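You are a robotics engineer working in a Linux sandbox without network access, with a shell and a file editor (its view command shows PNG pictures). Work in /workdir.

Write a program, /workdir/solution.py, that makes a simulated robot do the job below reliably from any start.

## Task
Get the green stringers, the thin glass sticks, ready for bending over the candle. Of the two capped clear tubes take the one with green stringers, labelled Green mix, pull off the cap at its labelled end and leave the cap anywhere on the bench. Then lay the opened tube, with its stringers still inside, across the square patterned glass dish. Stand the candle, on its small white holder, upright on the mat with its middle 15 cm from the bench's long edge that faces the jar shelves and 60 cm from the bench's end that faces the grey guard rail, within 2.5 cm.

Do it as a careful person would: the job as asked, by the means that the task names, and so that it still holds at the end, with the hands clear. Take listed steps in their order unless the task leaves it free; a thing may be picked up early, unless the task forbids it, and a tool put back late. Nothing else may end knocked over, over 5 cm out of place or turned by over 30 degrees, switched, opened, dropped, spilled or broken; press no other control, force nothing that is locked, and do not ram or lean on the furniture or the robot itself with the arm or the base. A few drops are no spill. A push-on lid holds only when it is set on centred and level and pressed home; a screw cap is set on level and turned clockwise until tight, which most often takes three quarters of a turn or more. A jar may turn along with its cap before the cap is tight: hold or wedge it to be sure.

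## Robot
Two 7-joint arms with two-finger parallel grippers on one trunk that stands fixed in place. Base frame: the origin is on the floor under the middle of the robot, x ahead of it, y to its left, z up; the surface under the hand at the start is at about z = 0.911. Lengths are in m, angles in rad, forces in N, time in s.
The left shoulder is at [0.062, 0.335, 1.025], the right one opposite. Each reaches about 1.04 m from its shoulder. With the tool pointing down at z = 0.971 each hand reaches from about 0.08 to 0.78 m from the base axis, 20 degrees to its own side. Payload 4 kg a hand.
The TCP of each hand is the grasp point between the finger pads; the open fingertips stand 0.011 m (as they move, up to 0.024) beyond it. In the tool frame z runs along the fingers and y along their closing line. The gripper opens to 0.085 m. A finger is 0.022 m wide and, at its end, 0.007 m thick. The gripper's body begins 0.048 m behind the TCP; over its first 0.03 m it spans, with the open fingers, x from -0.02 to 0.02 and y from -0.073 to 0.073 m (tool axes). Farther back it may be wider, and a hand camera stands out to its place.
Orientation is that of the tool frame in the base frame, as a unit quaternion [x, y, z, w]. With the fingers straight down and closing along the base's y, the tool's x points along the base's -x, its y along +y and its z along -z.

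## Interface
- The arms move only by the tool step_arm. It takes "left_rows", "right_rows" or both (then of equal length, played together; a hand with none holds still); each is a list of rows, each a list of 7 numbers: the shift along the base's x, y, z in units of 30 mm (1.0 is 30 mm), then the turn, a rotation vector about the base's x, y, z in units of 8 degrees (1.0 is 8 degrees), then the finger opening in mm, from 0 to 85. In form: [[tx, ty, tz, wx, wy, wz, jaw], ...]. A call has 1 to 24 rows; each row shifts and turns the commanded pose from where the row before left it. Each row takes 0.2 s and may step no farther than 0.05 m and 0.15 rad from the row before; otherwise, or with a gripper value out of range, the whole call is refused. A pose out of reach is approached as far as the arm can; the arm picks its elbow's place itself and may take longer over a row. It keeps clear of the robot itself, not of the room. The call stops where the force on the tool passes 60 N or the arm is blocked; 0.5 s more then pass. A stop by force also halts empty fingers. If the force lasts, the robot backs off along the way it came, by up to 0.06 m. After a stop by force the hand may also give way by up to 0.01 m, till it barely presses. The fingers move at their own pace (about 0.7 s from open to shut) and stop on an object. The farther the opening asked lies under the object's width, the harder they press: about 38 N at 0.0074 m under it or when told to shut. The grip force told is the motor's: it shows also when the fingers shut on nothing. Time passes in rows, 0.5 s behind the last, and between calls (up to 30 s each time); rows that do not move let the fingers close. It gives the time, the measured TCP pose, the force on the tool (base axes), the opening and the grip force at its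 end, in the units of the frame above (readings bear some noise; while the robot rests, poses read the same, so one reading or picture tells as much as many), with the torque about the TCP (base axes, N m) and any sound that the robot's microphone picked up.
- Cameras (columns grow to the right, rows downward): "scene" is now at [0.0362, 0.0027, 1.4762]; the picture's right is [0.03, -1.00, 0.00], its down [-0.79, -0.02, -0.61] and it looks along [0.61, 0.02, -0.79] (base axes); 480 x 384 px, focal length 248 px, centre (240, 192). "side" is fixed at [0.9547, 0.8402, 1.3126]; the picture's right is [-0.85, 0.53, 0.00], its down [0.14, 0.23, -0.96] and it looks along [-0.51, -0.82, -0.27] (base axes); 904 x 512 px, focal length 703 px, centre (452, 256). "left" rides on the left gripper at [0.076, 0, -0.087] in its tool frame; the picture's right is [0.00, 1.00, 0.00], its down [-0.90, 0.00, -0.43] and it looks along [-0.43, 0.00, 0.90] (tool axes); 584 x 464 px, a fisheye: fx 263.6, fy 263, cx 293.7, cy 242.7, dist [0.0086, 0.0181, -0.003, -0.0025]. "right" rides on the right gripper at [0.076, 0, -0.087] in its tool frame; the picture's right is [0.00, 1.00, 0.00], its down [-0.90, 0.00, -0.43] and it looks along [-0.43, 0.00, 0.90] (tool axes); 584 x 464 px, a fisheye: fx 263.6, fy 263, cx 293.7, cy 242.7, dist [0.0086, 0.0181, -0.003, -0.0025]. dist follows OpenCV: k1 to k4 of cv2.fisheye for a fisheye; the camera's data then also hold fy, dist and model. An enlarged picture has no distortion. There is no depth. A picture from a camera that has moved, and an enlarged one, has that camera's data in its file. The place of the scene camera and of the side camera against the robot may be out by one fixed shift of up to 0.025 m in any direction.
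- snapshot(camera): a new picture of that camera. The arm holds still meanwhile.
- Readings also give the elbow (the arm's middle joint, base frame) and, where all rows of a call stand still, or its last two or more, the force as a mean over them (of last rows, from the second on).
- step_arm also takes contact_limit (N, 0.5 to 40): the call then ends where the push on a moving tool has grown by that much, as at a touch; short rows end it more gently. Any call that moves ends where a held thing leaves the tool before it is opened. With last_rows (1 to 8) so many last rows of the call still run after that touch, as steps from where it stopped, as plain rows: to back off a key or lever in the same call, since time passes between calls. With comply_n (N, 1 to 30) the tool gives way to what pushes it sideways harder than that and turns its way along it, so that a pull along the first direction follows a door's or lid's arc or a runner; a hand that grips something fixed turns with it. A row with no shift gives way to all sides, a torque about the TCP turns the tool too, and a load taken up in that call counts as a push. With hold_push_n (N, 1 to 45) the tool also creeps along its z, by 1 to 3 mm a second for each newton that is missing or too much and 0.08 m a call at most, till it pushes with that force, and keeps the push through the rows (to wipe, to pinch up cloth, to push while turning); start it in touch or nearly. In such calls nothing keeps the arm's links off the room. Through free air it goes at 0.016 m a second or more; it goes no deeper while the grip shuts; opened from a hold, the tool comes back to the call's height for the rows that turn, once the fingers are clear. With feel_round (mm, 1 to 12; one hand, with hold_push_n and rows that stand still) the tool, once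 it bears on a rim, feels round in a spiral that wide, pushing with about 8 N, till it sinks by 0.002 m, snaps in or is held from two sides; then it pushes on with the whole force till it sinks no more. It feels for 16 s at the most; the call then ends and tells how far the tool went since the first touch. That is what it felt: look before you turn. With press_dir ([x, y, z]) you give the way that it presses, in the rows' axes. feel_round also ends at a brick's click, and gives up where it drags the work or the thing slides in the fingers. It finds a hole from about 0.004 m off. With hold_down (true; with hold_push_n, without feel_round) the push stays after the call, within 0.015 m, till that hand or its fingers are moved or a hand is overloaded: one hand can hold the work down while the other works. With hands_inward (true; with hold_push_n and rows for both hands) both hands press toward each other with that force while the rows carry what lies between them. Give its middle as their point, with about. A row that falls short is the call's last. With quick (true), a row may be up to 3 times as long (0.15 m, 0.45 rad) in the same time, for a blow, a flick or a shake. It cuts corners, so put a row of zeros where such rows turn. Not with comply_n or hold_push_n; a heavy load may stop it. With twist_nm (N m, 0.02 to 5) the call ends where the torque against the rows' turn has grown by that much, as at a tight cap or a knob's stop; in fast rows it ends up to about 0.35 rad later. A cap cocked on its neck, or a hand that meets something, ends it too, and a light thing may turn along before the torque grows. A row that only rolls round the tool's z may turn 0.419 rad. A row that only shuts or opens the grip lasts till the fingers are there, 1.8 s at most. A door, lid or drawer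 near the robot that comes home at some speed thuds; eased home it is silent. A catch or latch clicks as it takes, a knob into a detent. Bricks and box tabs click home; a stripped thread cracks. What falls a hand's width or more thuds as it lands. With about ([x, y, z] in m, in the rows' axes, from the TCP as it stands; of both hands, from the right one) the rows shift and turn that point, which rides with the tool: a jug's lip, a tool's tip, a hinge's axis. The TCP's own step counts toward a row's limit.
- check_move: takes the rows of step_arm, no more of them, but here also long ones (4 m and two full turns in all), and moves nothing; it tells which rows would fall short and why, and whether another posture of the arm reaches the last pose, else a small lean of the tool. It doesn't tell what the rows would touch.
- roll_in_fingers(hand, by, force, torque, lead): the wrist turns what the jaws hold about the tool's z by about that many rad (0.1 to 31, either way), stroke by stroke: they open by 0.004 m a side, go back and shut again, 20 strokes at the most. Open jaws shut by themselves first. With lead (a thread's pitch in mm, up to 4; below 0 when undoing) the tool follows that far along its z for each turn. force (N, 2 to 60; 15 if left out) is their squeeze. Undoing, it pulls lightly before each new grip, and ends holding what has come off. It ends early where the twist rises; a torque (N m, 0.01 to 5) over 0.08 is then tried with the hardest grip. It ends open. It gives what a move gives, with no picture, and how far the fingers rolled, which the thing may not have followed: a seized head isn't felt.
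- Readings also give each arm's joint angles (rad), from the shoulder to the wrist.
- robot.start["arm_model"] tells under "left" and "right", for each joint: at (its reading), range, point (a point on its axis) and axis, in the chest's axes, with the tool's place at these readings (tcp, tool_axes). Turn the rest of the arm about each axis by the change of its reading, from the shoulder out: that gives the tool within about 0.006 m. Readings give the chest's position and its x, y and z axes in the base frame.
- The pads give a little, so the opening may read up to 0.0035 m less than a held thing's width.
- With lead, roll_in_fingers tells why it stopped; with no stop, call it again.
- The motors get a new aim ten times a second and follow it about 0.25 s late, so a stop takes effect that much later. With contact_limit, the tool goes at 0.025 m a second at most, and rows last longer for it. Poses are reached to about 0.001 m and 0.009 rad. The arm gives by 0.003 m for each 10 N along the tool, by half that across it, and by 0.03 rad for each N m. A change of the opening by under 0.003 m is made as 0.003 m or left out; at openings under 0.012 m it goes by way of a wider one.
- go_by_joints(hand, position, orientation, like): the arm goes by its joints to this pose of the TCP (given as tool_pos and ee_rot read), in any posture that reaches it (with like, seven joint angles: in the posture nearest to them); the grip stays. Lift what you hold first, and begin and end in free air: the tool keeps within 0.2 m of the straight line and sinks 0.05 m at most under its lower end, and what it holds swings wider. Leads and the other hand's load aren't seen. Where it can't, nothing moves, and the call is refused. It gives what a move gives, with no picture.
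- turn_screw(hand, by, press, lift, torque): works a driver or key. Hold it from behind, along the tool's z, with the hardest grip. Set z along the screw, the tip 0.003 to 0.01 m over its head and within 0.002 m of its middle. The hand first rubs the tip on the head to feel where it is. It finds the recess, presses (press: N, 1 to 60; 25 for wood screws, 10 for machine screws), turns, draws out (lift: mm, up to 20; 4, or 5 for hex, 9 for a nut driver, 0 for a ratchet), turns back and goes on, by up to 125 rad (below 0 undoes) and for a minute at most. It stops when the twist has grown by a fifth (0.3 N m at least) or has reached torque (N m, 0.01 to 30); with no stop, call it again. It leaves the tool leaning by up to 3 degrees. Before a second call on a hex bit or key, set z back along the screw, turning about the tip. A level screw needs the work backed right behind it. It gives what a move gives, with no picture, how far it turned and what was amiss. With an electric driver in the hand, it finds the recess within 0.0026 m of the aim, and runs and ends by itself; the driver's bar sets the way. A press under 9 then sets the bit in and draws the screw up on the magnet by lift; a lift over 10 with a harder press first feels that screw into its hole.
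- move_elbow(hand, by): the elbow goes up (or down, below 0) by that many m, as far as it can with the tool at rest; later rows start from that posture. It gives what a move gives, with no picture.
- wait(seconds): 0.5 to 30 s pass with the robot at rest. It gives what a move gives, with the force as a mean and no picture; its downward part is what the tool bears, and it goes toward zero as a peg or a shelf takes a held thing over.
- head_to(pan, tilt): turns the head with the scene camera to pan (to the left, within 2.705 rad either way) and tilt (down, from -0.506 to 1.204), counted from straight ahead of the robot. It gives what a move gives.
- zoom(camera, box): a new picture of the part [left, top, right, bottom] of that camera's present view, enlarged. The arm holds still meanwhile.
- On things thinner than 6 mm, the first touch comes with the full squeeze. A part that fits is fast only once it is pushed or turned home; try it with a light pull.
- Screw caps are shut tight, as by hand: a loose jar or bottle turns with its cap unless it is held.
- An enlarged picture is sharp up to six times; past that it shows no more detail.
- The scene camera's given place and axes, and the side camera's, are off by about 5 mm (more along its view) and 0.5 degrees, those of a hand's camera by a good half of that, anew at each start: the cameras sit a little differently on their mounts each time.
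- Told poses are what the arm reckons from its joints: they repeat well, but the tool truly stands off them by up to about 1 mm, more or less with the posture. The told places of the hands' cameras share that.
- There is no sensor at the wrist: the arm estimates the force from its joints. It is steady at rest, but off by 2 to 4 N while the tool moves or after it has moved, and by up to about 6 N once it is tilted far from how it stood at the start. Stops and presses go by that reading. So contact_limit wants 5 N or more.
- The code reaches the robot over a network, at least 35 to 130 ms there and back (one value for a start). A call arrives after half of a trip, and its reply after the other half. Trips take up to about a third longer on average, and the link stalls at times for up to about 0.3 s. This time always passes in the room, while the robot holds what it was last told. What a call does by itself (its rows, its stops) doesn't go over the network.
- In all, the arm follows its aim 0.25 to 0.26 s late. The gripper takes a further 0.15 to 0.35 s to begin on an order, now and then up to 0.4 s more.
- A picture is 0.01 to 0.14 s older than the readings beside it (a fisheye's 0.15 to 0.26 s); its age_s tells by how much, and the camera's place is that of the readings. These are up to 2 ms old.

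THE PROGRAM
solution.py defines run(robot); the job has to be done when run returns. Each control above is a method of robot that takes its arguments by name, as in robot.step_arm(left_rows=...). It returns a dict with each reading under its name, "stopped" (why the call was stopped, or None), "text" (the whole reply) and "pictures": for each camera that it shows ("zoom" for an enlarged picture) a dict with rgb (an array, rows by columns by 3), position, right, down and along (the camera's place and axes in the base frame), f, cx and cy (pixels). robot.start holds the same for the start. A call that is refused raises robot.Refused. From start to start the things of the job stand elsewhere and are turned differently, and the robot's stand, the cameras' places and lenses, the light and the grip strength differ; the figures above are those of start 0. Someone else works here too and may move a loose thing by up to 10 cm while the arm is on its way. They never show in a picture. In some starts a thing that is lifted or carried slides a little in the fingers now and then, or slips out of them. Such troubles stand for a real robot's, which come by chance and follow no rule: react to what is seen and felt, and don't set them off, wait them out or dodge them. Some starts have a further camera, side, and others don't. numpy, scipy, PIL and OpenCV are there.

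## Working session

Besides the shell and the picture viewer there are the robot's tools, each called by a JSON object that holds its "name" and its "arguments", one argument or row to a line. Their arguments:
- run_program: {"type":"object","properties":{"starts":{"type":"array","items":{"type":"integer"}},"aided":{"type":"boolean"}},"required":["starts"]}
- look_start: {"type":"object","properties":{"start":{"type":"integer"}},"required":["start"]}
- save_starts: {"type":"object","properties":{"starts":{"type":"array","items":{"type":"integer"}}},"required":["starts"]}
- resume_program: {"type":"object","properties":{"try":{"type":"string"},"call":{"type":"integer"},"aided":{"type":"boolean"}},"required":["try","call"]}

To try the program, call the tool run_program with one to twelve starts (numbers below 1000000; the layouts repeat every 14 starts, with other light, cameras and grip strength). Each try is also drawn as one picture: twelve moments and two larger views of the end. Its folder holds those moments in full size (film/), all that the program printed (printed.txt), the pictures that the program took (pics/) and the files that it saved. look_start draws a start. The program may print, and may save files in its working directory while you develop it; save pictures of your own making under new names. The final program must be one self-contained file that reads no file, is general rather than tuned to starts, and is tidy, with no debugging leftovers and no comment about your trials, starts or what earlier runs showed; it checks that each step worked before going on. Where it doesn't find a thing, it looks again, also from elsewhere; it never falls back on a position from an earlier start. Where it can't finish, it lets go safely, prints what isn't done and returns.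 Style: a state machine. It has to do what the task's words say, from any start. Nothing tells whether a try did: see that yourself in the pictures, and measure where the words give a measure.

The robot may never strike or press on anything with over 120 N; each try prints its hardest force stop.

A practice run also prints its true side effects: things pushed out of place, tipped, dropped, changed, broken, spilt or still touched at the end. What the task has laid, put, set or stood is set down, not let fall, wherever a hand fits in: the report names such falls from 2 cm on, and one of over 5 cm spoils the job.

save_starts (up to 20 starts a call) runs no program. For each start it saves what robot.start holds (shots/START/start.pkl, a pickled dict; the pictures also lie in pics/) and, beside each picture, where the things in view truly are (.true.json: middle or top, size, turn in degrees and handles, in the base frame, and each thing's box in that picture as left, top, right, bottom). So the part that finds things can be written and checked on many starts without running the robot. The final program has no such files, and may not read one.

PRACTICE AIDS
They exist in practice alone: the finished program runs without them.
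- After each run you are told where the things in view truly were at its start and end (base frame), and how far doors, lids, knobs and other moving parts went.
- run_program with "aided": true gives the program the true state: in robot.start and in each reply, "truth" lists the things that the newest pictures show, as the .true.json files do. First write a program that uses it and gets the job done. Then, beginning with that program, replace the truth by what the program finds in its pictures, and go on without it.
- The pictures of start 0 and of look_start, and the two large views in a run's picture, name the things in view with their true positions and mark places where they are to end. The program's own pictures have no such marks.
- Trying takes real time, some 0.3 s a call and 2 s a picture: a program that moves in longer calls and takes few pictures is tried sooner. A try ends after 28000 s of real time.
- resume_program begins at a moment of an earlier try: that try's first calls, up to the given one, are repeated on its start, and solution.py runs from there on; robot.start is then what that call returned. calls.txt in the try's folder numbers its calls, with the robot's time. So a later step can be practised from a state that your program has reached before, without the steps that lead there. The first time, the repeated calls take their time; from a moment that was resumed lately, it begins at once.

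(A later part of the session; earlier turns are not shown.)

View /workdir/pics/m2.png

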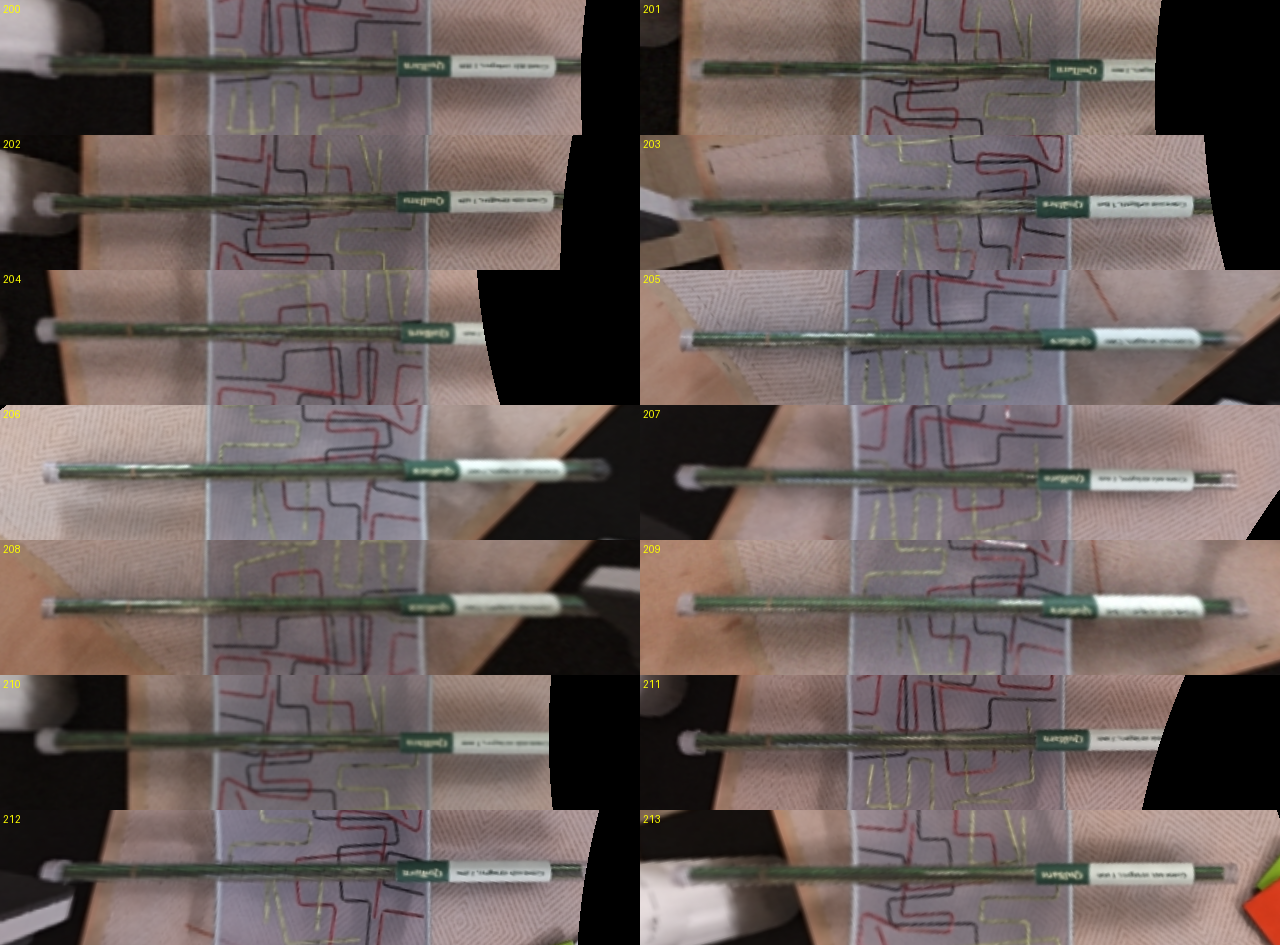

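{"name": "run_program", "arguments": {
  "starts": [1403,5872,9031,23456,48817,77120,130579,268444,401963,555018,730291,918650]
}}

```text
start 1403: the program ran to its end; ended at 193 s after 128 calls; force stops 0; side effects: none; picture: runs/024_start1403/film.png
truly, at the start (base frame, m): stringer tube middle [0.458, -0.226, 0.921], turned 69.0 degrees; fused glass dish middle [0.372, 0.274, 0.923], turned -17.0 degrees; kiln post middle [0.474, 0.05, 0.92], turned 87.0 degrees; mesh mat top [0.5, 0.01, 0.911], turned 90.0 degrees; candle middle [0.474, 0.052, 0.968], turned 90.0 degrees; stringer bundle middle [0.456, -0.225, 0.92], turned 69.0 degrees; stringer tube middle [0.468, -0.258, 0.921], turned 70.0 degrees; stringer section middle [0.362, 0.144, 0.912], turned to 0.0 degrees (shut 0.0, open 135.0); stringer section middle [0.33, 0.149, 0.912], turned to 0.0 degrees (shut 0.0, open 135.0); stringer section middle [0.436, -0.164, 0.914], turned to 0.0 degrees (shut 0.0, open 135.0); stringer bundle middle [0.466, -0.258, 0.92], turned 70.0 degrees; stringer section middle [0.394, 0.139, 0.912], turned to -0.0 degrees (shut 0.0, open 135.0); stringer section middle [0.415, -0.157, 0.914], turned to -0.0 degrees (shut 0.0, open 135.0); stringer section middle [0.419, -0.153, 0.914], turned to -0.0 degrees (shut 0.0, open 135.0); stringer section middle [0.441, -0.161, 0.914], turned to 0.0 degrees (shut 0.0, open 135.0); stringer section middle [0.401, -0.147, 0.914], turned to 0.0 degrees (shut 0.0, open 135.0)
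truly, at the end (base frame, m): stringer tube middle [0.373, 0.273, 0.934], turned 74.0 degrees; fused glass dish middle [0.372, 0.274, 0.923], turned -17.0 degrees; kiln post middle [0.374, 0.018, 0.92], turned 102.0 degrees; mesh mat top [0.5, 0.01, 0.911], turned 90.0 degrees; tube cap middle [0.536, -0.428, 0.915], turned -64.0 degrees; tube cap middle [0.621, -0.372, 0.916], turned 90.0 degrees; tube cap middle [0.674, -0.335, 0.921], turned 70.0 degrees; stringer bundle middle [0.372, 0.274, 0.933], turned 74.0 degrees; stringer tube middle [0.658, -0.269, 0.919], turned -116.0 degrees; stringer section middle [0.7, -0.289, 0.915], turned to 0.0 degrees (shut 0.0, open 135.0); stringer section middle [0.665, -0.272, 0.915], turned to 0.0 degrees (shut 0.0, open 135.0); stringer section middle [0.687, -0.28, 0.914], turned to 0.0 degrees (shut 0.0, open 135.0); stringer section middle [0.735, -0.306, 0.915], turned to 0.0 degrees (shut 0.0, open 135.0); stringer section middle [0.652, -0.263, 0.914], turned to 0.0 degrees (shut 0.0, open 135.0); stringer section middle [0.722, -0.296, 0.915], turned to 0.0 degrees (shut 0.0, open 135.0); stringer section middle [0.63, -0.255, 0.915], turned to 0.0 degrees (shut 0.0, open 135.0)
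truly, parts that move: stringer section turns from 0 (shut) to 135 (open) degrees: 0 at the start, 0 to 0 on the way, 0 at the end; stringer section turns from 0 (shut) to 135 (open) degrees: 0 at the start, 0 to 0 on the way, 0 at the end; stringer section turns from 0 (shut) to 135 (open) degrees: 0 at the start, 0 to 0 on the way, 0 at the end; stringer section turns from 0 (shut) to 135 (open) degrees: -0 at the start, -0 to -0 on the way, -0 at the end; stringer section turns from 0 (shut) to 135 (open) degrees: -0 at the start, -0 to -0 on the way, -0 at the end; stringer section turns from 0 (shut) to 135 (open) degrees: -0 at the start, -0 to -0 on the way, -0 at the end; stringer section turns from 0 (shut) to 135 (open) degrees: 0 at the start, 0 to 0 on the way, 0 at the end; stringer section turns from 0 (shut) to 135 (open) degrees: 0 at the start, 0 to 0 on the way, 0 at the end
The job is done.

start 5872: the program ran to its end; ended at 191 s after 130 calls; force stops 0; side effects: none; picture: runs/024_start5872/film.png
truly, at the start (base frame, m): stringer tube middle [0.458, -0.226, 0.921], turned 69.0 degrees; fused glass dish middle [0.437, 0.309, 0.923], turned 1.0 degrees; kiln post middle [0.474, 0.05, 0.92], turned 87.0 degrees; mesh mat top [0.5, 0.01, 0.911], turned 90.0 degrees; candle middle [0.474, 0.052, 0.968], turned 90.0 degrees; tweezers middle [0.407, -0.064, 0.912], turned -6.0 degrees; stringer bundle middle [0.456, -0.226, 0.92], turned 69.0 degrees; tweezers arm middle [0.419, -0.065, 0.916], turned to -0.0 degrees (shut 0.0, open 4.0); stringer tube middle [0.467, -0.258, 0.921], turned 70.0 degrees; stringer bundle middle [0.466, -0.258, 0.92], turned 70.0 degrees; glass tile middle [0.621, 0.151, 0.915],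 turned 110.0 degrees; glass tile middle [0.65, 0.168, 0.915], turned 125.0 degrees; glass tile middle [0.682, 0.187, 0.912], turned 145.0 degrees; stringer tube middle [0.658, -0.27, 0.919], turned -116.0 degrees; tube cap middle [0.621, -0.373, 0.916], turned 90.0 degrees; tube cap middle [0.663, -0.307, 0.921], turned 69.0 degrees
truly, at the end (base frame, m): stringer tube middle [0.438, 0.308, 0.934], turned 91.0 degrees; fused glass dish middle [0.437, 0.309, 0.923], turned 1.0 degrees; kiln post middle [0.373, 0.025, 0.92], turned 103.0 degrees; mesh mat top [0.5, 0.01, 0.911], turned 90.0 degrees; tube cap middle [0.535, -0.43, 0.915], turned -65.0 degrees; tube cap middle [0.621, -0.373, 0.916], turned 90.0 degrees; stringer bundle middle [0.436, 0.307, 0.933], turned 90.0 degrees; tube cap middle [0.674, -0.335, 0.921], turned 70.0 degrees; stringer tube middle [0.658, -0.27, 0.919], turned -116.0 degrees; stringer bundle middle [0.466, -0.258, 0.92], turned 70.0 degrees; stringer tube middle [0.467, -0.259, 0.921], turned 70.0 degrees; glass tile middle [0.65, 0.168, 0.915], turned 125.0 degrees; glass tile middle [0.682, 0.187, 0.912], turned 145.0 degrees; glass tile middle [0.621, 0.151, 0.915], turned 110.0 degrees; gas lighter middle [0.835, 0.38, 0.919], turned 90.0 degrees; lighter trigger middle [0.843, 0.355, 0.919], slid to -0.0 (shut 0.0, open 0.007)
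truly, parts that move: tweezers arm turns from 0 (shut) to 4 (open) degrees: -0 at the start, -0 to -0 on the way, -0 at the end; stringer section turns from 0 (shut) to 135 (open) degrees: -0 at the start, -0 to -0 on the way, -0 at the end; stringer section turns from 0 (shut) to 135 (open) degrees: -0 at the start, -0 to -0 on the way, -0 at the end; stringer section turns from 0 (shut) to 135 (open) degrees: -0 at the start, -0 to -0 on the way, -0 at the end; stringer section turns from 0 (shut) to 135 (open) degrees: 0 at the start, 0 to 0 on the way, 0 at the end; stringer section turns from 0 (shut) to 135 (open) degrees: -0 at the start, -0 to -0 on the way, -0 at the end; stringer section turns from 0 (shut) to 135 (open) degrees: -0 at the start, -0 to -0 on the way, -0 at the end; stringer section turns from 0 (shut) to 135 (open) degrees: -0 at the start, -0 to -0 on the way, -0 at the end
The job is done.

start 9031: the program ran to its end; ended at 198 s after 129 calls; force stops 0; side effects: none; picture: runs/024_start9031/film.png
truly, at the start (base frame, m): stringer tube middle [0.508, -0.226, 0.921], turned 69.0 degrees; fused glass dish middle [0.477, 0.306, 0.923], turned -79.0 degrees; kiln post middle [0.524, 0.05, 0.92], turned 87.0 degrees; mesh mat top [0.55, 0.01, 0.911], turned 90.0 degrees; candle middle [0.524, 0.052, 0.968], turned 90.0 degrees; stringer section middle [0.509, 0.129, 0.912], turned to -0.0 degrees (shut 0.0, open 135.0); tweezers middle [0.457, -0.064, 0.912], turned -6.0 degrees; tweezers arm middle [0.469, -0.065, 0.916], turned to -0.0 degrees (shut 0.0, open 4.0); stringer bundle middle [0.506, -0.226, 0.92], turned 69.0 degrees; stringer tube middle [0.517, -0.258, 0.921], turned 70.0 degrees; stringer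 bundle middle [0.516, -0.258, 0.92], turned 70.0 degrees; glass stringer middle [0.573, 0.119, 0.912], turned -9.0 degrees; stringer section middle [0.606, 0.114, 0.912], turned to -0.0 degrees (shut 0.0, open 135.0); stringer section middle [0.638, 0.108, 0.912], turned to -0.0 degrees (shut 0.0, open 135.0); glass tile middle [0.671, 0.151, 0.915], turned 110.0 degrees; stringer section middle [0.67, 0.103, 0.912], turned to -0.0 degrees (shut 0.0, open 135.0)
truly, at the end (base frame, m): stringer tube middle [0.478, 0.306, 0.934], turned 101.0 degrees; fused glass dish middle [0.477, 0.306, 0.923], turned -79.0 degrees; kiln post middle [0.425, 0.023, 0.92], turned 102.0 degrees; mesh mat top [0.55, 0.01, 0.911], turned 90.0 degrees; tube cap middle [0.549, -0.428, 0.915], turned -70.0 degrees; stringer bundle middle [0.478, 0.306, 0.933], turned 101.0 degrees; tube cap middle [0.671, -0.373, 0.916], turned 90.0 degrees; tube cap middle [0.724, -0.335, 0.921], turned 70.0 degrees; stringer bundle middle [0.516, -0.258, 0.92], turned 70.0 degrees; stringer tube middle [0.517, -0.259, 0.921], turned 70.0 degrees; stringer tube middle [0.708, -0.27, 0.919], turned -116.0 degrees; stringer section middle [0.509, 0.129, 0.912], turned to -0.0 degrees (shut 0.0, open 135.0)
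truly, parts that move: stringer section turns from 0 (shut) to 135 (open) degrees: -0 at the start, -0 to -0 on the way, -0 at the end; tweezers arm turns from 0 (shut) to 4 (open) degrees: -0 at the start, -0 to -0 on the way, -0 at the end; stringer section turns from 0 (shut) to 135 (open) degrees: -0 at the start, -0 to -0 on the way, -0 at the end; stringer section turns from 0 (shut) to 135 (open) degrees: -0 at the start, -0 to -0 on the way, -0 at the end; stringer section turns from 0 (shut) to 135 (open) degrees: -0 at the start, -0 to -0 on the way, -0 at the end; stringer section turns from 0 (shut) to 135 (open) degrees: 0 at the start, 0 to 0 on the way, 0 at the end; stringer section turns from 0 (shut) to 135 (open) degrees: 0 at the start, 0 to 0 on the way, 0 at the end; stringer section turns from 0 (shut) to 135 (open) degrees: -0 at the start, -0 to -0 on the way, -0 at the end
The job is done.

start 23456: the program ran to its end; ended at 196 s after 129 calls; force stops 0; side effects: none; picture: runs/024_start23456/film.png
truly, at the start (base frame, m): stringer tube middle [0.458, -0.226, 0.921], turned 69.0 degrees; fused glass dish middle [0.437, 0.309, 0.923], turned 1.0 degrees; kiln post middle [0.474, 0.05, 0.92], turned 87.0 degrees; mesh mat top [0.5, 0.01, 0.911], turned 90.0 degrees; candle middle [0.474, 0.052, 0.968], turned 90.0 degrees; stringer tube middle [0.468, -0.258, 0.921], turned 70.0 degrees; stringer bundle middle [0.456, -0.225, 0.92], turned 69.0 degrees; stringer bundle middle [0.466, -0.258, 0.92], turned 70.0 degrees; stringer section middle [0.362, 0.144, 0.912], turned to 0.0 degrees (shut 0.0, open 135.0); stringer section middle [0.394, 0.139, 0.912], turned to -0.0 degrees (shut 0.0, open 135.0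); stringer section middle [0.33, 0.149, 0.912], turned to 0.0 degrees (shut 0.0, open 135.0); stringer section middle [0.415, -0.157, 0.914], turned to -0.0 degrees (shut 0.0, open 135.0); stringer section middle [0.419, -0.153, 0.914], turned to -0.0 degrees (shut 0.0, open 135.0); stringer section middle [0.401, -0.147, 0.914], turned to 0.0 degrees (shut 0.0, open 135.0); stringer section middle [0.441, -0.161, 0.914], turned to 0.0 degrees (shut 0.0, open 135.0); stringer section middle [0.384, -0.137, 0.914], turned to -0.0 degrees (shut 0.0, open 135.0)
truly, at the end (base frame, m): stringer tube middle [0.438, 0.312, 0.934], turned 91.0 degrees; fused glass dish middle [0.437, 0.309, 0.923], turned 1.0 degrees; kiln post middle [0.373, 0.025, 0.92], turned 103.0 degrees; mesh mat top [0.5, 0.01, 0.911], turned 90.0 degrees; tube cap middle [0.538, -0.43, 0.915], turned -66.0 degrees; tube cap middle [0.621, -0.372, 0.916], turned 90.0 degrees; stringer bundle middle [0.437, 0.312, 0.933], turned 91.0 degrees; tube cap middle [0.674, -0.335, 0.921], turned 70.0 degrees; stringer tube middle [0.658, -0.269, 0.919], turned -116.0 degrees; stringer section middle [0.7, -0.289, 0.915], turned to 0.0 degrees (shut 0.0, open 135.0); stringer section middle [0.665, -0.272, 0.915], turned to 0.0 degrees (shut 0.0, open 135.0); stringer section middle [0.687, -0.28, 0.914], turned to 0.0 degrees (shut 0.0, open 135.0); stringer section middle [0.735, -0.306, 0.915], turned to 0.0 degrees (shut 0.0, open 135.0); stringer section middle [0.652, -0.263, 0.914], turned to 0.0 degrees (shut 0.0, open 135.0); stringer section middle [0.722, -0.296, 0.915], turned to 0.0 degrees (shut 0.0, open 135.0); stringer section middle [0.752, -0.316, 0.915], turned to 0.0 degrees (shut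 0.0, open 135.0)
truly, parts that move: stringer section turns from 0 (shut) to 135 (open) degrees: 0 at the start, 0 to 0 on the way, 0 at the end; stringer section turns from 0 (shut) to 135 (open) degrees: -0 at the start, -0 to -0 on the way, -0 at the end; stringer section turns from 0 (shut) to 135 (open) degrees: 0 at the start, 0 to 0 on the way, 0 at the end; stringer section turns from 0 (shut) to 135 (open) degrees: -0 at the start, -0 to -0 on the way, -0 at the end; stringer section turns from 0 (shut) to 135 (open) degrees: -0 at the start, -0 to -0 on the way, -0 at the end; stringer section turns from 0 (shut) to 135 (open) degrees: 0 at the start, 0 to 0 on the way, 0 at the end; stringer section turns from 0 (shut) to 135 (open) degrees: 0 at the start, 0 to 0 on the way, 0 at the end; stringer section turns from 0 (shut) to 135 (open) degrees: -0 at the start, -0 to -0 on the way, -0 at the end
The job is done.

start 48817: the program ran to its end; ended at 223 s after 143 calls; force stops 0; side effects: none; picture: runs/024_start48817/film.png
truly, at the start (base frame, m): stringer tube middle [0.458, -0.226, 0.921], turned 69.0 degrees; fused glass dish middle [0.36, 0.266, 0.923], turned 72.0 degrees; kiln post middle [0.474, 0.05, 0.92], turned 87.0 degrees; mesh mat top [0.5, 0.01, 0.911], turned 90.0 degrees; candle middle [0.474, 0.052, 0.968], turned 90.0 degrees; tweezers middle [0.407, -0.064, 0.912], turned -6.0 degrees; stringer section middle [0.384, -0.137, 0.914], turned to -0.0 degrees (shut 0.0, open 135.0); tweezers arm middle [0.419, -0.065, 0.916], turned to -0.0 degrees (shut 0.0, open 4.0); stringer section middle [0.325, -0.095, 0.912], turned to -0.0 degrees (shut 0.0, open 135.0); stringer section middle [0.332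, -0.092, 0.912], turned to 0.0 degrees (shut 0.0, open 135.0); stringer bundle middle [0.456, -0.226, 0.92], turned 69.0 degrees; stringer tube middle [0.467, -0.258, 0.921], turned 70.0 degrees; stringer bundle middle [0.466, -0.258, 0.92], turned 70.0 degrees; glass tile middle [0.621, 0.151, 0.915], turned 110.0 degrees; glass tile middle [0.65, 0.168, 0.915], turned 125.0 degrees; glass tile middle [0.682, 0.187, 0.912], turned 145.0 degrees
truly, at the end (base frame, m): stringer tube middle [0.36, 0.266, 0.934], turned -18.0 degrees; fused glass dish middle [0.36, 0.266, 0.923], turned 72.0 degrees; kiln post middle [0.371, 0.027, 0.92], turned 102.0 degrees; mesh mat top [0.5, 0.01, 0.911], turned 90.0 degrees; tube cap middle [0.535, -0.428, 0.915], turned -64.0 degrees; tube cap middle [0.621, -0.373, 0.916], turned 90.0 degrees; tube cap middle [0.674, -0.335, 0.921], turned 70.0 degrees; stringer tube middle [0.658, -0.27, 0.919], turned -116.0 degrees; stringer bundle middle [0.359, 0.265, 0.933], turned -18.0 degrees; stringer section middle [0.696, -0.292, 0.915], turned to 0.0 degrees (shut 0.0, open 135.0); stringer section middle [0.682, -0.283, 0.915], turned to 0.0 degrees (shut 0.0, open 135.0); stringer section middle [0.717, -0.3, 0.915], turned to 0.0 degrees (shut 0.0, open 135.0); stringer section middle [0.732, -0.309, 0.915], turned to 0.0 degrees (shut 0.0, open 135.0); stringer section middle [0.735, -0.306, 0.915], turned to 0.0 degrees (shut 0.0, open 135.0); stringer section middle [0.722, -0.297, 0.915], turned to 0.0 degrees (shut 0.0, open 135.0); stringer section middle [0.752, -0.316, 0.915], turned to 0.0 degrees (shut 0.0, open 135.0)
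truly, parts that move: stringer section turns from 0 (shut) to 135 (open) degrees: -0 at the start, -0 to -0 on the way, -0 at the end; tweezers arm turns from 0 (shut) to 4 (open) degrees: -0 at the start, -0 to -0 on the way, -0 at the end; stringer section turns from 0 (shut) to 135 (open) degrees: -0 at the start, -0 to -0 on the way, -0 at the end; stringer section turns from 0 (shut) to 135 (open) degrees: 0 at the start, 0 to 0 on the way, 0 at the end; stringer section turns from 0 (shut) to 135 (open) degrees: -0 at the start, -0 to -0 on the way, -0 at the end; stringer section turns from 0 (shut) to 135 (open) degrees: -0 at the start, -0 to -0 on the way, -0 at the end; stringer section turns from 0 (shut) to 135 (open) degrees: -0 at the start, -0 to -0 on the way, -0 at the end; stringer section turns from 0 (shut) to 135 (open) degrees: -0 at the start, -0 to -0 on the way, -0 at the end
The job is done.

start 77120: the program ran to its end; ended at 186 s after 129 calls; force stops 0; side effects: none; picture: runs/024_start77120/film.png
truly, at the start (base frame, m): stringer tube middle [0.508, -0.276, 0.921], turned 69.0 degrees; fused glass dish middle [0.499, 0.271, 0.923], turned 82.0 degrees; kiln post middle [0.524, 0.0, 0.92], turned 87.0 degrees; mesh mat top [0.55, -0.04, 0.911], turned 90.0 degrees; candle middle [0.524, 0.002, 0.968], turned 90.0 degrees; stringer section middle [0.375, -0.145, 0.912], turned to -0.0 degrees (shut 0.0, open 135.0); stringer section middle [0.382, -0.142, 0.912], turned to 0.0 degrees (shut 0.0, open 135.0); stringer section middle [0.434, -0.187, 0.914], turned to -0.0 degrees (shut 0.0, open 135.0); tweezers middle [0.457, -0.114, 0.912], turned -6.0 degrees; tweezers arm middle [0.469, -0.115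, 0.916], turned to -0.0 degrees (shut 0.0, open 4.0); stringer bundle middle [0.506, -0.275, 0.92], turned 69.0 degrees; stringer tube middle [0.518, -0.308, 0.921], turned 70.0 degrees; stringer bundle middle [0.516, -0.307, 0.92], turned 70.0 degrees; glass tile middle [0.671, 0.101, 0.915], turned 110.0 degrees; glass tile middle [0.7, 0.119, 0.915], turned 125.0 degrees; glass tile middle [0.732, 0.137, 0.912], turned 145.0 degrees
truly, at the end (base frame, m): stringer tube middle [0.502, 0.271, 0.934], turned 82.0 degrees; fused glass dish middle [0.499, 0.271, 0.923], turned 82.0 degrees; kiln post middle [0.423, -0.022, 0.92], turned 103.0 degrees; mesh mat top [0.55, -0.04, 0.911], turned 90.0 degrees; tube cap middle [0.508, -0.478, 0.915], turned -66.0 degrees; tube cap middle [0.671, -0.422, 0.916], turned 90.0 degrees; tube cap middle [0.724, -0.385, 0.921], turned 70.0 degrees; stringer bundle middle [0.5, 0.271, 0.933], turned 82.0 degrees; stringer bundle middle [0.516, -0.307, 0.92], turned 70.0 degrees; stringer tube middle [0.518, -0.308, 0.921], turned 70.0 degrees; stringer tube middle [0.708, -0.319, 0.919], turned -116.0 degrees; stringer section middle [0.715, -0.322, 0.915], turned to 0.0 degrees (shut 0.0, open 135.0); stringer section middle [0.702, -0.313, 0.914], turned to 0.0 degrees (shut 0.0, open 135.0); stringer section middle [0.732, -0.332, 0.915], turned to 0.0 degrees (shut 0.0, open 135.0); stringer section middle [0.747, -0.342, 0.915], turned to 0.0 degrees (shut 0.0, open 135.0); stringer section middle [0.737, -0.33, 0.914], turned to 0.0 degrees (shut 0.0, open 135.0)
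truly, parts that move: stringer section turns from 0 (shut) to 135 (open) degrees: -0 at the start, -0 to -0 on the way, -0 at the end; stringer section turns from 0 (shut) to 135 (open) degrees: 0 at the start, 0 to 0 on the way, 0 at the end; stringer section turns from 0 (shut) to 135 (open) degrees: -0 at the start, -0 to -0 on the way, -0 at the end; tweezers arm turns from 0 (shut) to 4 (open) degrees: -0 at the start, -0 to -0 on the way, -0 at the end; stringer section turns from 0 (shut) to 135 (open) degrees: 0 at the start, 0 to 0 on the way, 0 at the end; stringer section turns from 0 (shut) to 135 (open) degrees: 0 at the start, 0 to 0 on the way, 0 at the end; stringer section turns from 0 (shut) to 135 (open) degrees: -0 at the start, -0 to -0 on the way, -0 at the end; stringer section turns from 0 (shut) to 135 (open) degrees: -0 at the start, -0 to -0 on the way, -0 at the end
The job is done.

start 130579: the program ran to its end; ended at 192 s after 129 calls; force stops 0; side effects: none; picture: runs/024_start130579/film.png
truly, at the start (base frame, m): stringer tube middle [0.508, -0.226, 0.921], turned 69.0 degrees; fused glass dish middle [0.477, 0.306, 0.923], turned -79.0 degrees; kiln post middle [0.524, 0.05, 0.92], turned 87.0 degrees; mesh mat top [0.55, 0.01, 0.911], turned 90.0 degrees; candle middle [0.524, 0.052, 0.968], turned 90.0 degrees; stringer section middle [0.375, -0.095, 0.912], turned to -0.0 degrees (shut 0.0, open 135.0); stringer section middle [0.382, -0.092, 0.912], turned to 0.0 degrees (shut 0.0, open 135.0); stringer section middle [0.411, -0.112, 0.912], turned to -0.0 degrees (shut 0.0, open 135.0); stringer section middle [0.434, -0.137, 0.914], turned to -0.0 degrees (shut 0.0, open 135.0); stringer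 section middle [0.418, -0.109, 0.912], turned to 0.0 degrees (shut 0.0, open 135.0); stringer section middle [0.469, -0.154, 0.914], turned to -0.0 degrees (shut 0.0, open 135.0); tweezers middle [0.457, -0.064, 0.912], turned -6.0 degrees; stringer section middle [0.491, -0.161, 0.914], turned to 0.0 degrees (shut 0.0, open 135.0); tweezers arm middle [0.469, -0.065, 0.916], turned to -0.0 degrees (shut 0.0, open 4.0); stringer section middle [0.504, -0.171, 0.914], turned to -0.0 degrees (shut 0.0, open 135.0); stringer bundle middle [0.506, -0.226, 0.92], turned 69.0 degrees
truly, at the end (base frame, m): stringer tube middle [0.48, 0.307, 0.934], turned 101.0 degrees; fused glass dish middle [0.477, 0.306, 0.923], turned -79.0 degrees; kiln post middle [0.425, 0.027, 0.92], turned 101.0 degrees; mesh mat top [0.55, 0.01, 0.911], turned 90.0 degrees; tube cap middle [0.545, -0.433, 0.915], turned -66.0 degrees; stringer bundle middle [0.478, 0.306, 0.933], turned 101.0 degrees; tube cap middle [0.671, -0.373, 0.916], turned 90.0 degrees; tube cap middle [0.724, -0.335, 0.921], turned 70.0 degrees; stringer bundle middle [0.516, -0.258, 0.92], turned 70.0 degrees; stringer tube middle [0.517, -0.258, 0.921], turned 70.0 degrees; stringer tube middle [0.708, -0.27, 0.919], turned -116.0 degrees; stringer section middle [0.68, -0.255, 0.915], turned to 0.0 degrees (shut 0.0, open 135.0); stringer section middle [0.715, -0.272, 0.915], turned to 0.0 degrees (shut 0.0, open 135.0); stringer section middle [0.702, -0.263, 0.914], turned to 0.0 degrees (shut 0.0, open 135.0); thick glass stringer middle [0.666, -0.246, 0.914], turned 154.0 degrees; stringer section middle [0.737, -0.28, 0.914], turned to 0.0 degrees (shut 0.0, open 135.0)
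truly, parts that move: stringer section turns from 0 (shut) to 135 (open) degrees: -0 at the start, -0 to -0 on the way, -0 at the end; stringer section turns from 0 (shut) to 135 (open) degrees: 0 at the start, 0 to 0 on the way, 0 at the end; stringer section turns from 0 (shut) to 135 (open) degrees: -0 at the start, -0 to -0 on the way, -0 at the end; stringer section turns from 0 (shut) to 135 (open) degrees: -0 at the start, -0 to -0 on the way, -0 at the end; stringer section turns from 0 (shut) to 135 (open) degrees: 0 at the start, 0 to 0 on the way, 0 at the end; stringer section turns from 0 (shut) to 135 (open) degrees: -0 at the start, -0 to -0 on the way, -0 at the end; stringer section turns from 0 (shut) to 135 (open) degrees: 0 at the start, 0 to 0 on the way, 0 at the end; tweezers arm turns from 0 (shut) to 4 (open) degrees: -0 at the start, -0 to -0 on the way, -0 at the end
The job is done.

start 268444: the program ran to its end; ended at 183 s after 128 calls; force stops 0; side effects: none; picture: runs/024_start268444/film.png
truly, at the start (base frame, m): stringer tube middle [0.508, -0.276, 0.921], turned 69.0 degrees; fused glass dish middle [0.499, 0.271, 0.923], turned 82.0 degrees; kiln post middle [0.524, 0.0, 0.92], turned 87.0 degrees; mesh mat top [0.55, -0.04, 0.911], turned 90.0 degrees; stringer section middle [0.38, 0.099, 0.912], turned to 0.0 degrees (shut 0.0, open 135.0); candle middle [0.524, 0.002, 0.968], turned 90.0 degrees; stringer bundle middle [0.506, -0.275, 0.92], turned 69.0 degrees; stringer tube middle [0.518, -0.308, 0.921], turned 70.0 degrees; stringer bundle middle [0.516, -0.307, 0.92], turned 70.0 degrees; tweezers middle [0.457, -0.114, 0.912], turned -6.0 degrees; tweezers arm middle [0.469, -0.115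, 0.916], turned to -0.0 degrees (shut 0.0, open 4.0); stringer section middle [0.645, -0.288, 0.915], turned to 0.0 degrees (shut 0.0, open 135.0); stringer section middle [0.68, -0.305, 0.915], turned to 0.0 degrees (shut 0.0, open 135.0); glass tile middle [0.671, 0.101, 0.915], turned 110.0 degrees; stringer section middle [0.697, -0.302, 0.912], turned to -0.0 degrees (shut 0.0, open 135.0); stringer section middle [0.702, -0.313, 0.914], turned to 0.0 degrees (shut 0.0, open 135.0)
truly, at the end (base frame, m): stringer tube middle [0.503, 0.269, 0.934], turned 82.0 degrees; fused glass dish middle [0.499, 0.271, 0.923], turned 82.0 degrees; kiln post middle [0.424, -0.027, 0.92], turned 102.0 degrees; mesh mat top [0.55, -0.04, 0.911], turned 90.0 degrees; tube cap middle [0.545, -0.494, 0.915], turned -110.0 degrees; tube cap middle [0.671, -0.422, 0.916], turned 90.0 degrees; tube cap middle [0.724, -0.385, 0.921], turned 70.0 degrees; stringer bundle middle [0.502, 0.269, 0.933], turned 82.0 degrees; stringer bundle middle [0.516, -0.308, 0.92], turned 70.0 degrees; stringer tube middle [0.517, -0.308, 0.921], turned 70.0 degrees; stringer tube middle [0.708, -0.319, 0.919], turned -116.0 degrees; stringer section middle [0.68, -0.305, 0.915], turned to 0.0 degrees (shut 0.0, open 135.0); stringer section middle [0.711, -0.325, 0.914], turned to 0.0 degrees (shut 0.0, open 135.0); stringer section middle [0.645, -0.288, 0.915], turned to 0.0 degrees (shut 0.0, open 135.0); stringer section middle [0.715, -0.322, 0.915], turned to 0.0 degrees (shut 0.0, open 135.0); stringer section middle [0.702, -0.313, 0.914], turned to 0.0 degrees (shut 0.0, open 135.0)
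truly, parts that move: stringer section turns from 0 (shut) to 135 (open) degrees: 0 at the start, 0 to 0 on the way, 0 at the end; tweezers arm turns from 0 (shut) to 4 (open) degrees: -0 at the start, -0 to -0 on the way, -0 at the end; stringer section turns from 0 (shut) to 135 (open) degrees: 0 at the start, 0 to 0 on the way, 0 at the end; stringer section turns from 0 (shut) to 135 (open) degrees: 0 at the start, 0 to 0 on the way, 0 at the end; stringer section turns from 0 (shut) to 135 (open) degrees: -0 at the start, -0 to -0 on the way, -0 at the end; stringer section turns from 0 (shut) to 135 (open) degrees: 0 at the start, 0 to 0 on the way, 0 at the end; stringer section turns from 0 (shut) to 135 (open) degrees: 0 at the start, 0 to 0 on the way, 0 at the end; stringer section turns from 0 (shut) to 135 (open) degrees: -0 at the start, -0 to -0 on the way, -0 at the end
The job is done.

start 401963: the program ran to its end; ended at 183 s after 123 calls; force stops 0; side effects: none; picture: runs/024_start401963/film.png
truly, at the start (base frame, m): stringer tube middle [0.458, -0.276, 0.921], turned 69.0 degrees; fused glass dish middle [0.394, 0.222, 0.923], turned 141.0 degrees; kiln post middle [0.474, 0.0, 0.92], turned 87.0 degrees; mesh mat top [0.5, -0.04, 0.911], turned 90.0 degrees; candle middle [0.474, 0.002, 0.968], turned 90.0 degrees; tweezers middle [0.407, -0.114, 0.912], turned -6.0 degrees; tweezers arm middle [0.419, -0.115, 0.916], turned to -0.0 degrees (shut 0.0, open 4.0); stringer bundle middle [0.456, -0.275, 0.92], turned 69.0 degrees; stringer tube middle [0.468, -0.308, 0.921], turned 70.0 degrees; stringer bundle middle [0.466, -0.308, 0.92], turned 70.0 degrees; glass tile middle [0.621, 0.101, 0.915],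 turned 110.0 degrees; glass tile middle [0.65, 0.118, 0.915], turned 125.0 degrees; stringer section middle [0.612, -0.299, 0.915], turned to 0.0 degrees (shut 0.0, open 135.0); stringer section middle [0.626, -0.308, 0.914], turned to 0.0 degrees (shut 0.0, open 135.0)
truly, at the end (base frame, m): stringer tube middle [0.393, 0.221, 0.934], turned -39.0 degrees; fused glass dish middle [0.394, 0.222, 0.923], turned 141.0 degrees; kiln post middle [0.373, -0.014, 0.92], turned 102.0 degrees; mesh mat top [0.5, -0.04, 0.911], turned 90.0 degrees; tube cap middle [0.621, -0.422, 0.916], turned 90.0 degrees; tube cap middle [0.495, -0.487, 0.915], turned -64.0 degrees; tube cap middle [0.674, -0.385, 0.921], turned 70.0 degrees; stringer tube middle [0.658, -0.319, 0.919], turned -116.0 degrees; stringer section middle [0.661, -0.325, 0.914], turned to 0.0 degrees (shut 0.0, open 135.0); stringer section middle [0.682, -0.332, 0.915], turned to 0.0 degrees (shut 0.0, open 135.0); stringer section middle [0.647, -0.316, 0.915], turned to 0.0 degrees (shut 0.0, open 135.0); stringer section middle [0.697, -0.342, 0.915], turned to 0.0 degrees (shut 0.0, open 135.0); stringer section middle [0.626, -0.308, 0.914], turned to 0.0 degrees (shut 0.0, open 135.0); stringer section middle [0.718, -0.349, 0.915], turned to 0.0 degrees (shut 0.0, open 135.0); stringer section middle [0.612, -0.299, 0.915], turned to 0.0 degrees (shut 0.0, open 135.0); stringer section middle [0.732, -0.359, 0.915], turned to 0.0 degrees (shut 0.0, open 135.0)
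truly, parts that move: tweezers arm turns from 0 (shut) to 4 (open) degrees: -0 at the start, -0 to -0 on the way, -0 at the end; stringer section turns from 0 (shut) to 135 (open) degrees: 0 at the start, 0 to 0 on the way, 0 at the end; stringer section turns from 0 (shut) to 135 (open) degrees: 0 at the start, 0 to 0 on the way, 0 at the end; stringer section turns from 0 (shut) to 135 (open) degrees: 0 at the start, 0 to 0 on the way, 0 at the end; stringer section turns from 0 (shut) to 135 (open) degrees: -0 at the start, -0 to -0 on the way, -0 at the end; stringer section turns from 0 (shut) to 135 (open) degrees: -0 at the start, -0 to -0 on the way, -0 at the end; stringer section turns from 0 (shut) to 135 (open) degrees: 0 at the start, 0 to 0 on the way, 0 at the end; stringer section turns from 0 (shut) to 135 (open) degrees: 0 at the start, 0 to 0 on the way, 0 at the end
The job is done.

start 555018: the program ran to its end; ended at 196 s after 129 calls; force stops 0; side effects: none; picture: runs/024_start555018/film.png
truly, at the start (base frame, m): stringer tube middle [0.458, -0.276, 0.921], turned 69.0 degrees; fused glass dish middle [0.424, 0.181, 0.923], turned -167.0 degrees; kiln post middle [0.474, 0.0, 0.92], turned 87.0 degrees; mesh mat top [0.5, -0.04, 0.911], turned 90.0 degrees; candle middle [0.474, 0.002, 0.968], turned 90.0 degrees; stringer section middle [0.33, 0.099, 0.912], turned to 0.0 degrees (shut 0.0, open 135.0); glass tile middle [0.621, 0.101, 0.915], turned 110.0 degrees; tweezers arm middle [0.419, -0.115, 0.916], turned to -0.0 degrees (shut 0.0, open 4.0); tweezers middle [0.407, -0.114, 0.912], turned -6.0 degrees; glass tile middle [0.65, 0.118, 0.915], turned 125.0 degrees; stringer section middle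 [0.384, -0.187, 0.914], turned to -0.0 degrees (shut 0.0, open 135.0); stringer section middle [0.325, -0.145, 0.912], turned to -0.0 degrees (shut 0.0, open 135.0); stringer section middle [0.361, -0.162, 0.912], turned to -0.0 degrees (shut 0.0, open 135.0); stringer section middle [0.332, -0.142, 0.912], turned to 0.0 degrees (shut 0.0, open 135.0); stringer section middle [0.368, -0.159, 0.912], turned to 0.0 degrees (shut 0.0, open 135.0); stringer section middle [0.343, -0.14, 0.911], turned to -0.0 degrees (shut 0.0, open 135.0)
truly, at the end (base frame, m): stringer tube middle [0.426, 0.181, 0.934], turned 104.0 degrees; fused glass dish middle [0.424, 0.181, 0.923], turned -167.0 degrees; kiln post middle [0.375, -0.022, 0.92], turned 102.0 degrees; mesh mat top [0.5, -0.04, 0.911], turned 90.0 degrees; tube cap middle [0.621, -0.422, 0.916], turned 90.0 degrees; tube cap middle [0.495, -0.488, 0.915], turned -64.0 degrees; tube cap middle [0.674, -0.385, 0.921], turned 70.0 degrees; stringer tube middle [0.658, -0.319, 0.919], turned -116.0 degrees; stringer section middle [0.697, -0.342, 0.915], turned to 0.0 degrees (shut 0.0, open 135.0); stringer section middle [0.718, -0.349, 0.915], turned to 0.0 degrees (shut 0.0, open 135.0); stringer section middle [0.612, -0.299, 0.915], turned to 0.0 degrees (shut 0.0, open 135.0); stringer section middle [0.732, -0.359, 0.915], turned to 0.0 degrees (shut 0.0, open 135.0); stringer bundle middle [0.466, -0.308, 0.92], turned 70.0 degrees; stringer section middle [0.752, -0.366, 0.915], turned to 0.0 degrees (shut 0.0, open 135.0); thick glass stringer middle [0.577, -0.282, 0.915], turned 154.0 degrees; stringer section middle [0.66, -0.298, 0.912], turned to 0.0 degrees (shut 0.0, open 135.0)
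truly, parts that move: stringer section turns from 0 (shut) to 135 (open) degrees: 0 at the start, 0 to 0 on the way, 0 at the end; tweezers arm turns from 0 (shut) to 4 (open) degrees: -0 at the start, -0 to -0 on the way, -0 at the end; stringer section turns from 0 (shut) to 135 (open) degrees: -0 at the start, -0 to -0 on the way, -0 at the end; stringer section turns from 0 (shut) to 135 (open) degrees: -0 at the start, -0 to -0 on the way, -0 at the end; stringer section turns from 0 (shut) to 135 (open) degrees: -0 at the start, -0 to -0 on the way, -0 at the end; stringer section turns from 0 (shut) to 135 (open) degrees: 0 at the start, 0 to 0 on the way, 0 at the end; stringer section turns from 0 (shut) to 135 (open) degrees: 0 at the start, 0 to 0 on the way, 0 at the end; stringer section turns from 0 (shut) to 135 (open) degrees: -0 at the start, -0 to -0 on the way, -0 at the end
The job is done.

start 730291: the program ran to its end; ended at 184 s after 123 calls; force stops 0; side effects: none; picture: runs/024_start730291/film.png
truly, at the start (base frame, m): stringer tube middle [0.458, -0.276, 0.921], turned 69.0 degrees; fused glass dish middle [0.394, 0.222, 0.923], turned 141.0 degrees; kiln post middle [0.474, 0.0, 0.92], turned 87.0 degrees; mesh mat top [0.5, -0.04, 0.911], turned 90.0 degrees; candle middle [0.474, 0.002, 0.968], turned 90.0 degrees; stringer section middle [0.384, -0.187, 0.914], turned to -0.0 degrees (shut 0.0, open 135.0); stringer section middle [0.325, -0.145, 0.912], turned to -0.0 degrees (shut 0.0, open 135.0); stringer section middle [0.332, -0.142, 0.912], turned to 0.0 degrees (shut 0.0, open 135.0); stringer section middle [0.415, -0.207, 0.914], turned to -0.0 degrees (shut 0.0, open 135.0); tweezers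 middle [0.407, -0.114, 0.912], turned -6.0 degrees; tweezers arm middle [0.419, -0.115, 0.916], turned to -0.0 degrees (shut 0.0, open 4.0); stringer section middle [0.441, -0.211, 0.914], turned to 0.0 degrees (shut 0.0, open 135.0); stringer bundle middle [0.456, -0.276, 0.92], turned 69.0 degrees; stringer tube middle [0.467, -0.308, 0.921], turned 70.0 degrees; glass tile middle [0.621, 0.101, 0.915], turned 110.0 degrees; stringer bundle middle [0.466, -0.308, 0.92], turned 70.0 degrees
truly, at the end (base frame, m): stringer tube middle [0.394, 0.221, 0.934], turned -39.0 degrees; fused glass dish middle [0.394, 0.222, 0.923], turned 141.0 degrees; kiln post middle [0.372, -0.027, 0.92], turned 102.0 degrees; mesh mat top [0.5, -0.04, 0.911], turned 90.0 degrees; tube cap middle [0.621, -0.423, 0.916], turned 90.0 degrees; tube cap middle [0.493, -0.487, 0.915], turned -65.0 degrees; tube cap middle [0.674, -0.385, 0.921], turned 70.0 degrees; stringer tube middle [0.658, -0.32, 0.919], turned -116.0 degrees; stringer section middle [0.661, -0.326, 0.914], turned to 0.0 degrees (shut 0.0, open 135.0); stringer section middle [0.647, -0.316, 0.915], turned to 0.0 degrees (shut 0.0, open 135.0); stringer section middle [0.696, -0.342, 0.915], turned to 0.0 degrees (shut 0.0, open 135.0); stringer section middle [0.717, -0.35, 0.915], turned to 0.0 degrees (shut 0.0, open 135.0); stringer section middle [0.732, -0.359, 0.915], turned to 0.0 degrees (shut 0.0, open 135.0); stringer section middle [0.722, -0.347, 0.915], turned to 0.0 degrees (shut 0.0, open 135.0); stringer section middle [0.735, -0.356, 0.915], turned to 0.0 degrees (shut 0.0, open 135.0); stringer section middle [0.752, -0.366, 0.915], turned to 0.0 degrees (shut 0.0, open 135.0)
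truly, parts that move: stringer section turns from 0 (shut) to 135 (open) degrees: -0 at the start, -0 to -0 on the way, -0 at the end; stringer section turns from 0 (shut) to 135 (open) degrees: -0 at the start, -0 to -0 on the way, -0 at the end; stringer section turns from 0 (shut) to 135 (open) degrees: 0 at the start, 0 to 0 on the way, 0 at the end; stringer section turns from 0 (shut) to 135 (open) degrees: -0 at the start, -0 to -0 on the way, -0 at the end; tweezers arm turns from 0 (shut) to 4 (open) degrees: -0 at the start, -0 to -0 on the way, -0 at the end; stringer section turns from 0 (shut) to 135 (open) degrees: 0 at the start, 0 to 0 on the way, 0 at the end; stringer section turns from 0 (shut) to 135 (open) degrees: -0 at the start, -0 to -0 on the way, -0 at the end; stringer section turns from 0 (shut) to 135 (open) degrees: -0 at the start, -0 to -0 on the way, -0 at the end
The job is done.

start 918650: the program ran to its end; ended at 181 s after 123 calls; force stops 0; side effects: none; picture: runs/024_start918650/film.png
truly, at the start (base frame, m): stringer tube middle [0.458, -0.276, 0.921], turned 69.0 degrees; fused glass dish middle [0.377, 0.258, 0.923], turned -49.0 degrees; kiln post middle [0.474, 0.0, 0.92], turned 87.0 degrees; mesh mat top [0.5, -0.04, 0.911], turned 90.0 degrees; candle middle [0.474, 0.002, 0.968], turned 90.0 degrees; stringer tube middle [0.467, -0.308, 0.921], turned 70.0 degrees; stringer bundle middle [0.456, -0.276, 0.92], turned 69.0 degrees; stringer section middle [0.415, -0.207, 0.914], turned to -0.0 degrees (shut 0.0, open 135.0); tweezers middle [0.407, -0.114, 0.912], turned -6.0 degrees; stringer section middle [0.384, -0.187, 0.914], turned to -0.0 degrees (shut 0.0, open 135.0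); stringer bundle middle [0.466, -0.308, 0.92], turned 70.0 degrees; tweezers arm middle [0.419, -0.115, 0.916], turned to -0.0 degrees (shut 0.0, open 4.0); stringer section middle [0.368, -0.159, 0.912], turned to 0.0 degrees (shut 0.0, open 135.0); stringer section middle [0.325, -0.145, 0.912], turned to -0.0 degrees (shut 0.0, open 135.0); stringer section middle [0.332, -0.142, 0.912], turned to 0.0 degrees (shut 0.0, open 135.0); glass tile middle [0.621, 0.101, 0.915], turned 110.0 degrees
truly, at the end (base frame, m): stringer tube middle [0.377, 0.256, 0.934], turned -49.0 degrees; fused glass dish middle [0.377, 0.258, 0.923], turned -49.0 degrees; kiln post middle [0.372, -0.025, 0.92], turned 102.0 degrees; mesh mat top [0.5, -0.04, 0.911], turned 90.0 degrees; tube cap middle [0.498, -0.479, 0.915], turned -65.0 degrees; tube cap middle [0.621, -0.423, 0.916], turned 90.0 degrees; tube cap middle [0.674, -0.385, 0.921], turned 70.0 degrees; stringer tube middle [0.658, -0.32, 0.919], turned -116.0 degrees; stringer section middle [0.661, -0.326, 0.914], turned to 0.0 degrees (shut 0.0, open 135.0); stringer section middle [0.682, -0.333, 0.915], turned to 0.0 degrees (shut 0.0, open 135.0); stringer section middle [0.647, -0.316, 0.915], turned to 0.0 degrees (shut 0.0, open 135.0); stringer section middle [0.696, -0.342, 0.915], turned to 0.0 degrees (shut 0.0, open 135.0); stringer section middle [0.687, -0.33, 0.914], turned to 0.0 degrees (shut 0.0, open 135.0); stringer section middle [0.717, -0.35, 0.915], turned to 0.0 degrees (shut 0.0, open 135.0); stringer section middle [0.612, -0.299, 0.915], turned to 0.0 degrees (shut 0.0, open 135.0); stringer section middle [0.732, -0.359, 0.915], turned to 0.0 degrees (shut 0.0, open 135.0)
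truly, parts that move: stringer section turns from 0 (shut) to 135 (open) degrees: -0 at the start, -0 to -0 on the way, -0 at the end; stringer section turns from 0 (shut) to 135 (open) degrees: -0 at the start, -0 to -0 on the way, -0 at the end; tweezers arm turns from 0 (shut) to 4 (open) degrees: -0 at the start, -0 to -0 on the way, -0 at the end; stringer section turns from 0 (shut) to 135 (open) degrees: 0 at the start, 0 to 0 on the way, 0 at the end; stringer section turns from 0 (shut) to 135 (open) degrees: -0 at the start, -0 to -0 on the way, -0 at the end; stringer section turns from 0 (shut) to 135 (open) degrees: 0 at the start, 0 to 0 on the way, 0 at the end; stringer section turns from 0 (shut) to 135 (open) degrees: 0 at the start, 0 to 0 on the way, 0 at the end; stringer section turns from 0 (shut) to 135 (open) degrees: -0 at the start, -0 to -0 on the way, -0 at the end
The job is done.
```

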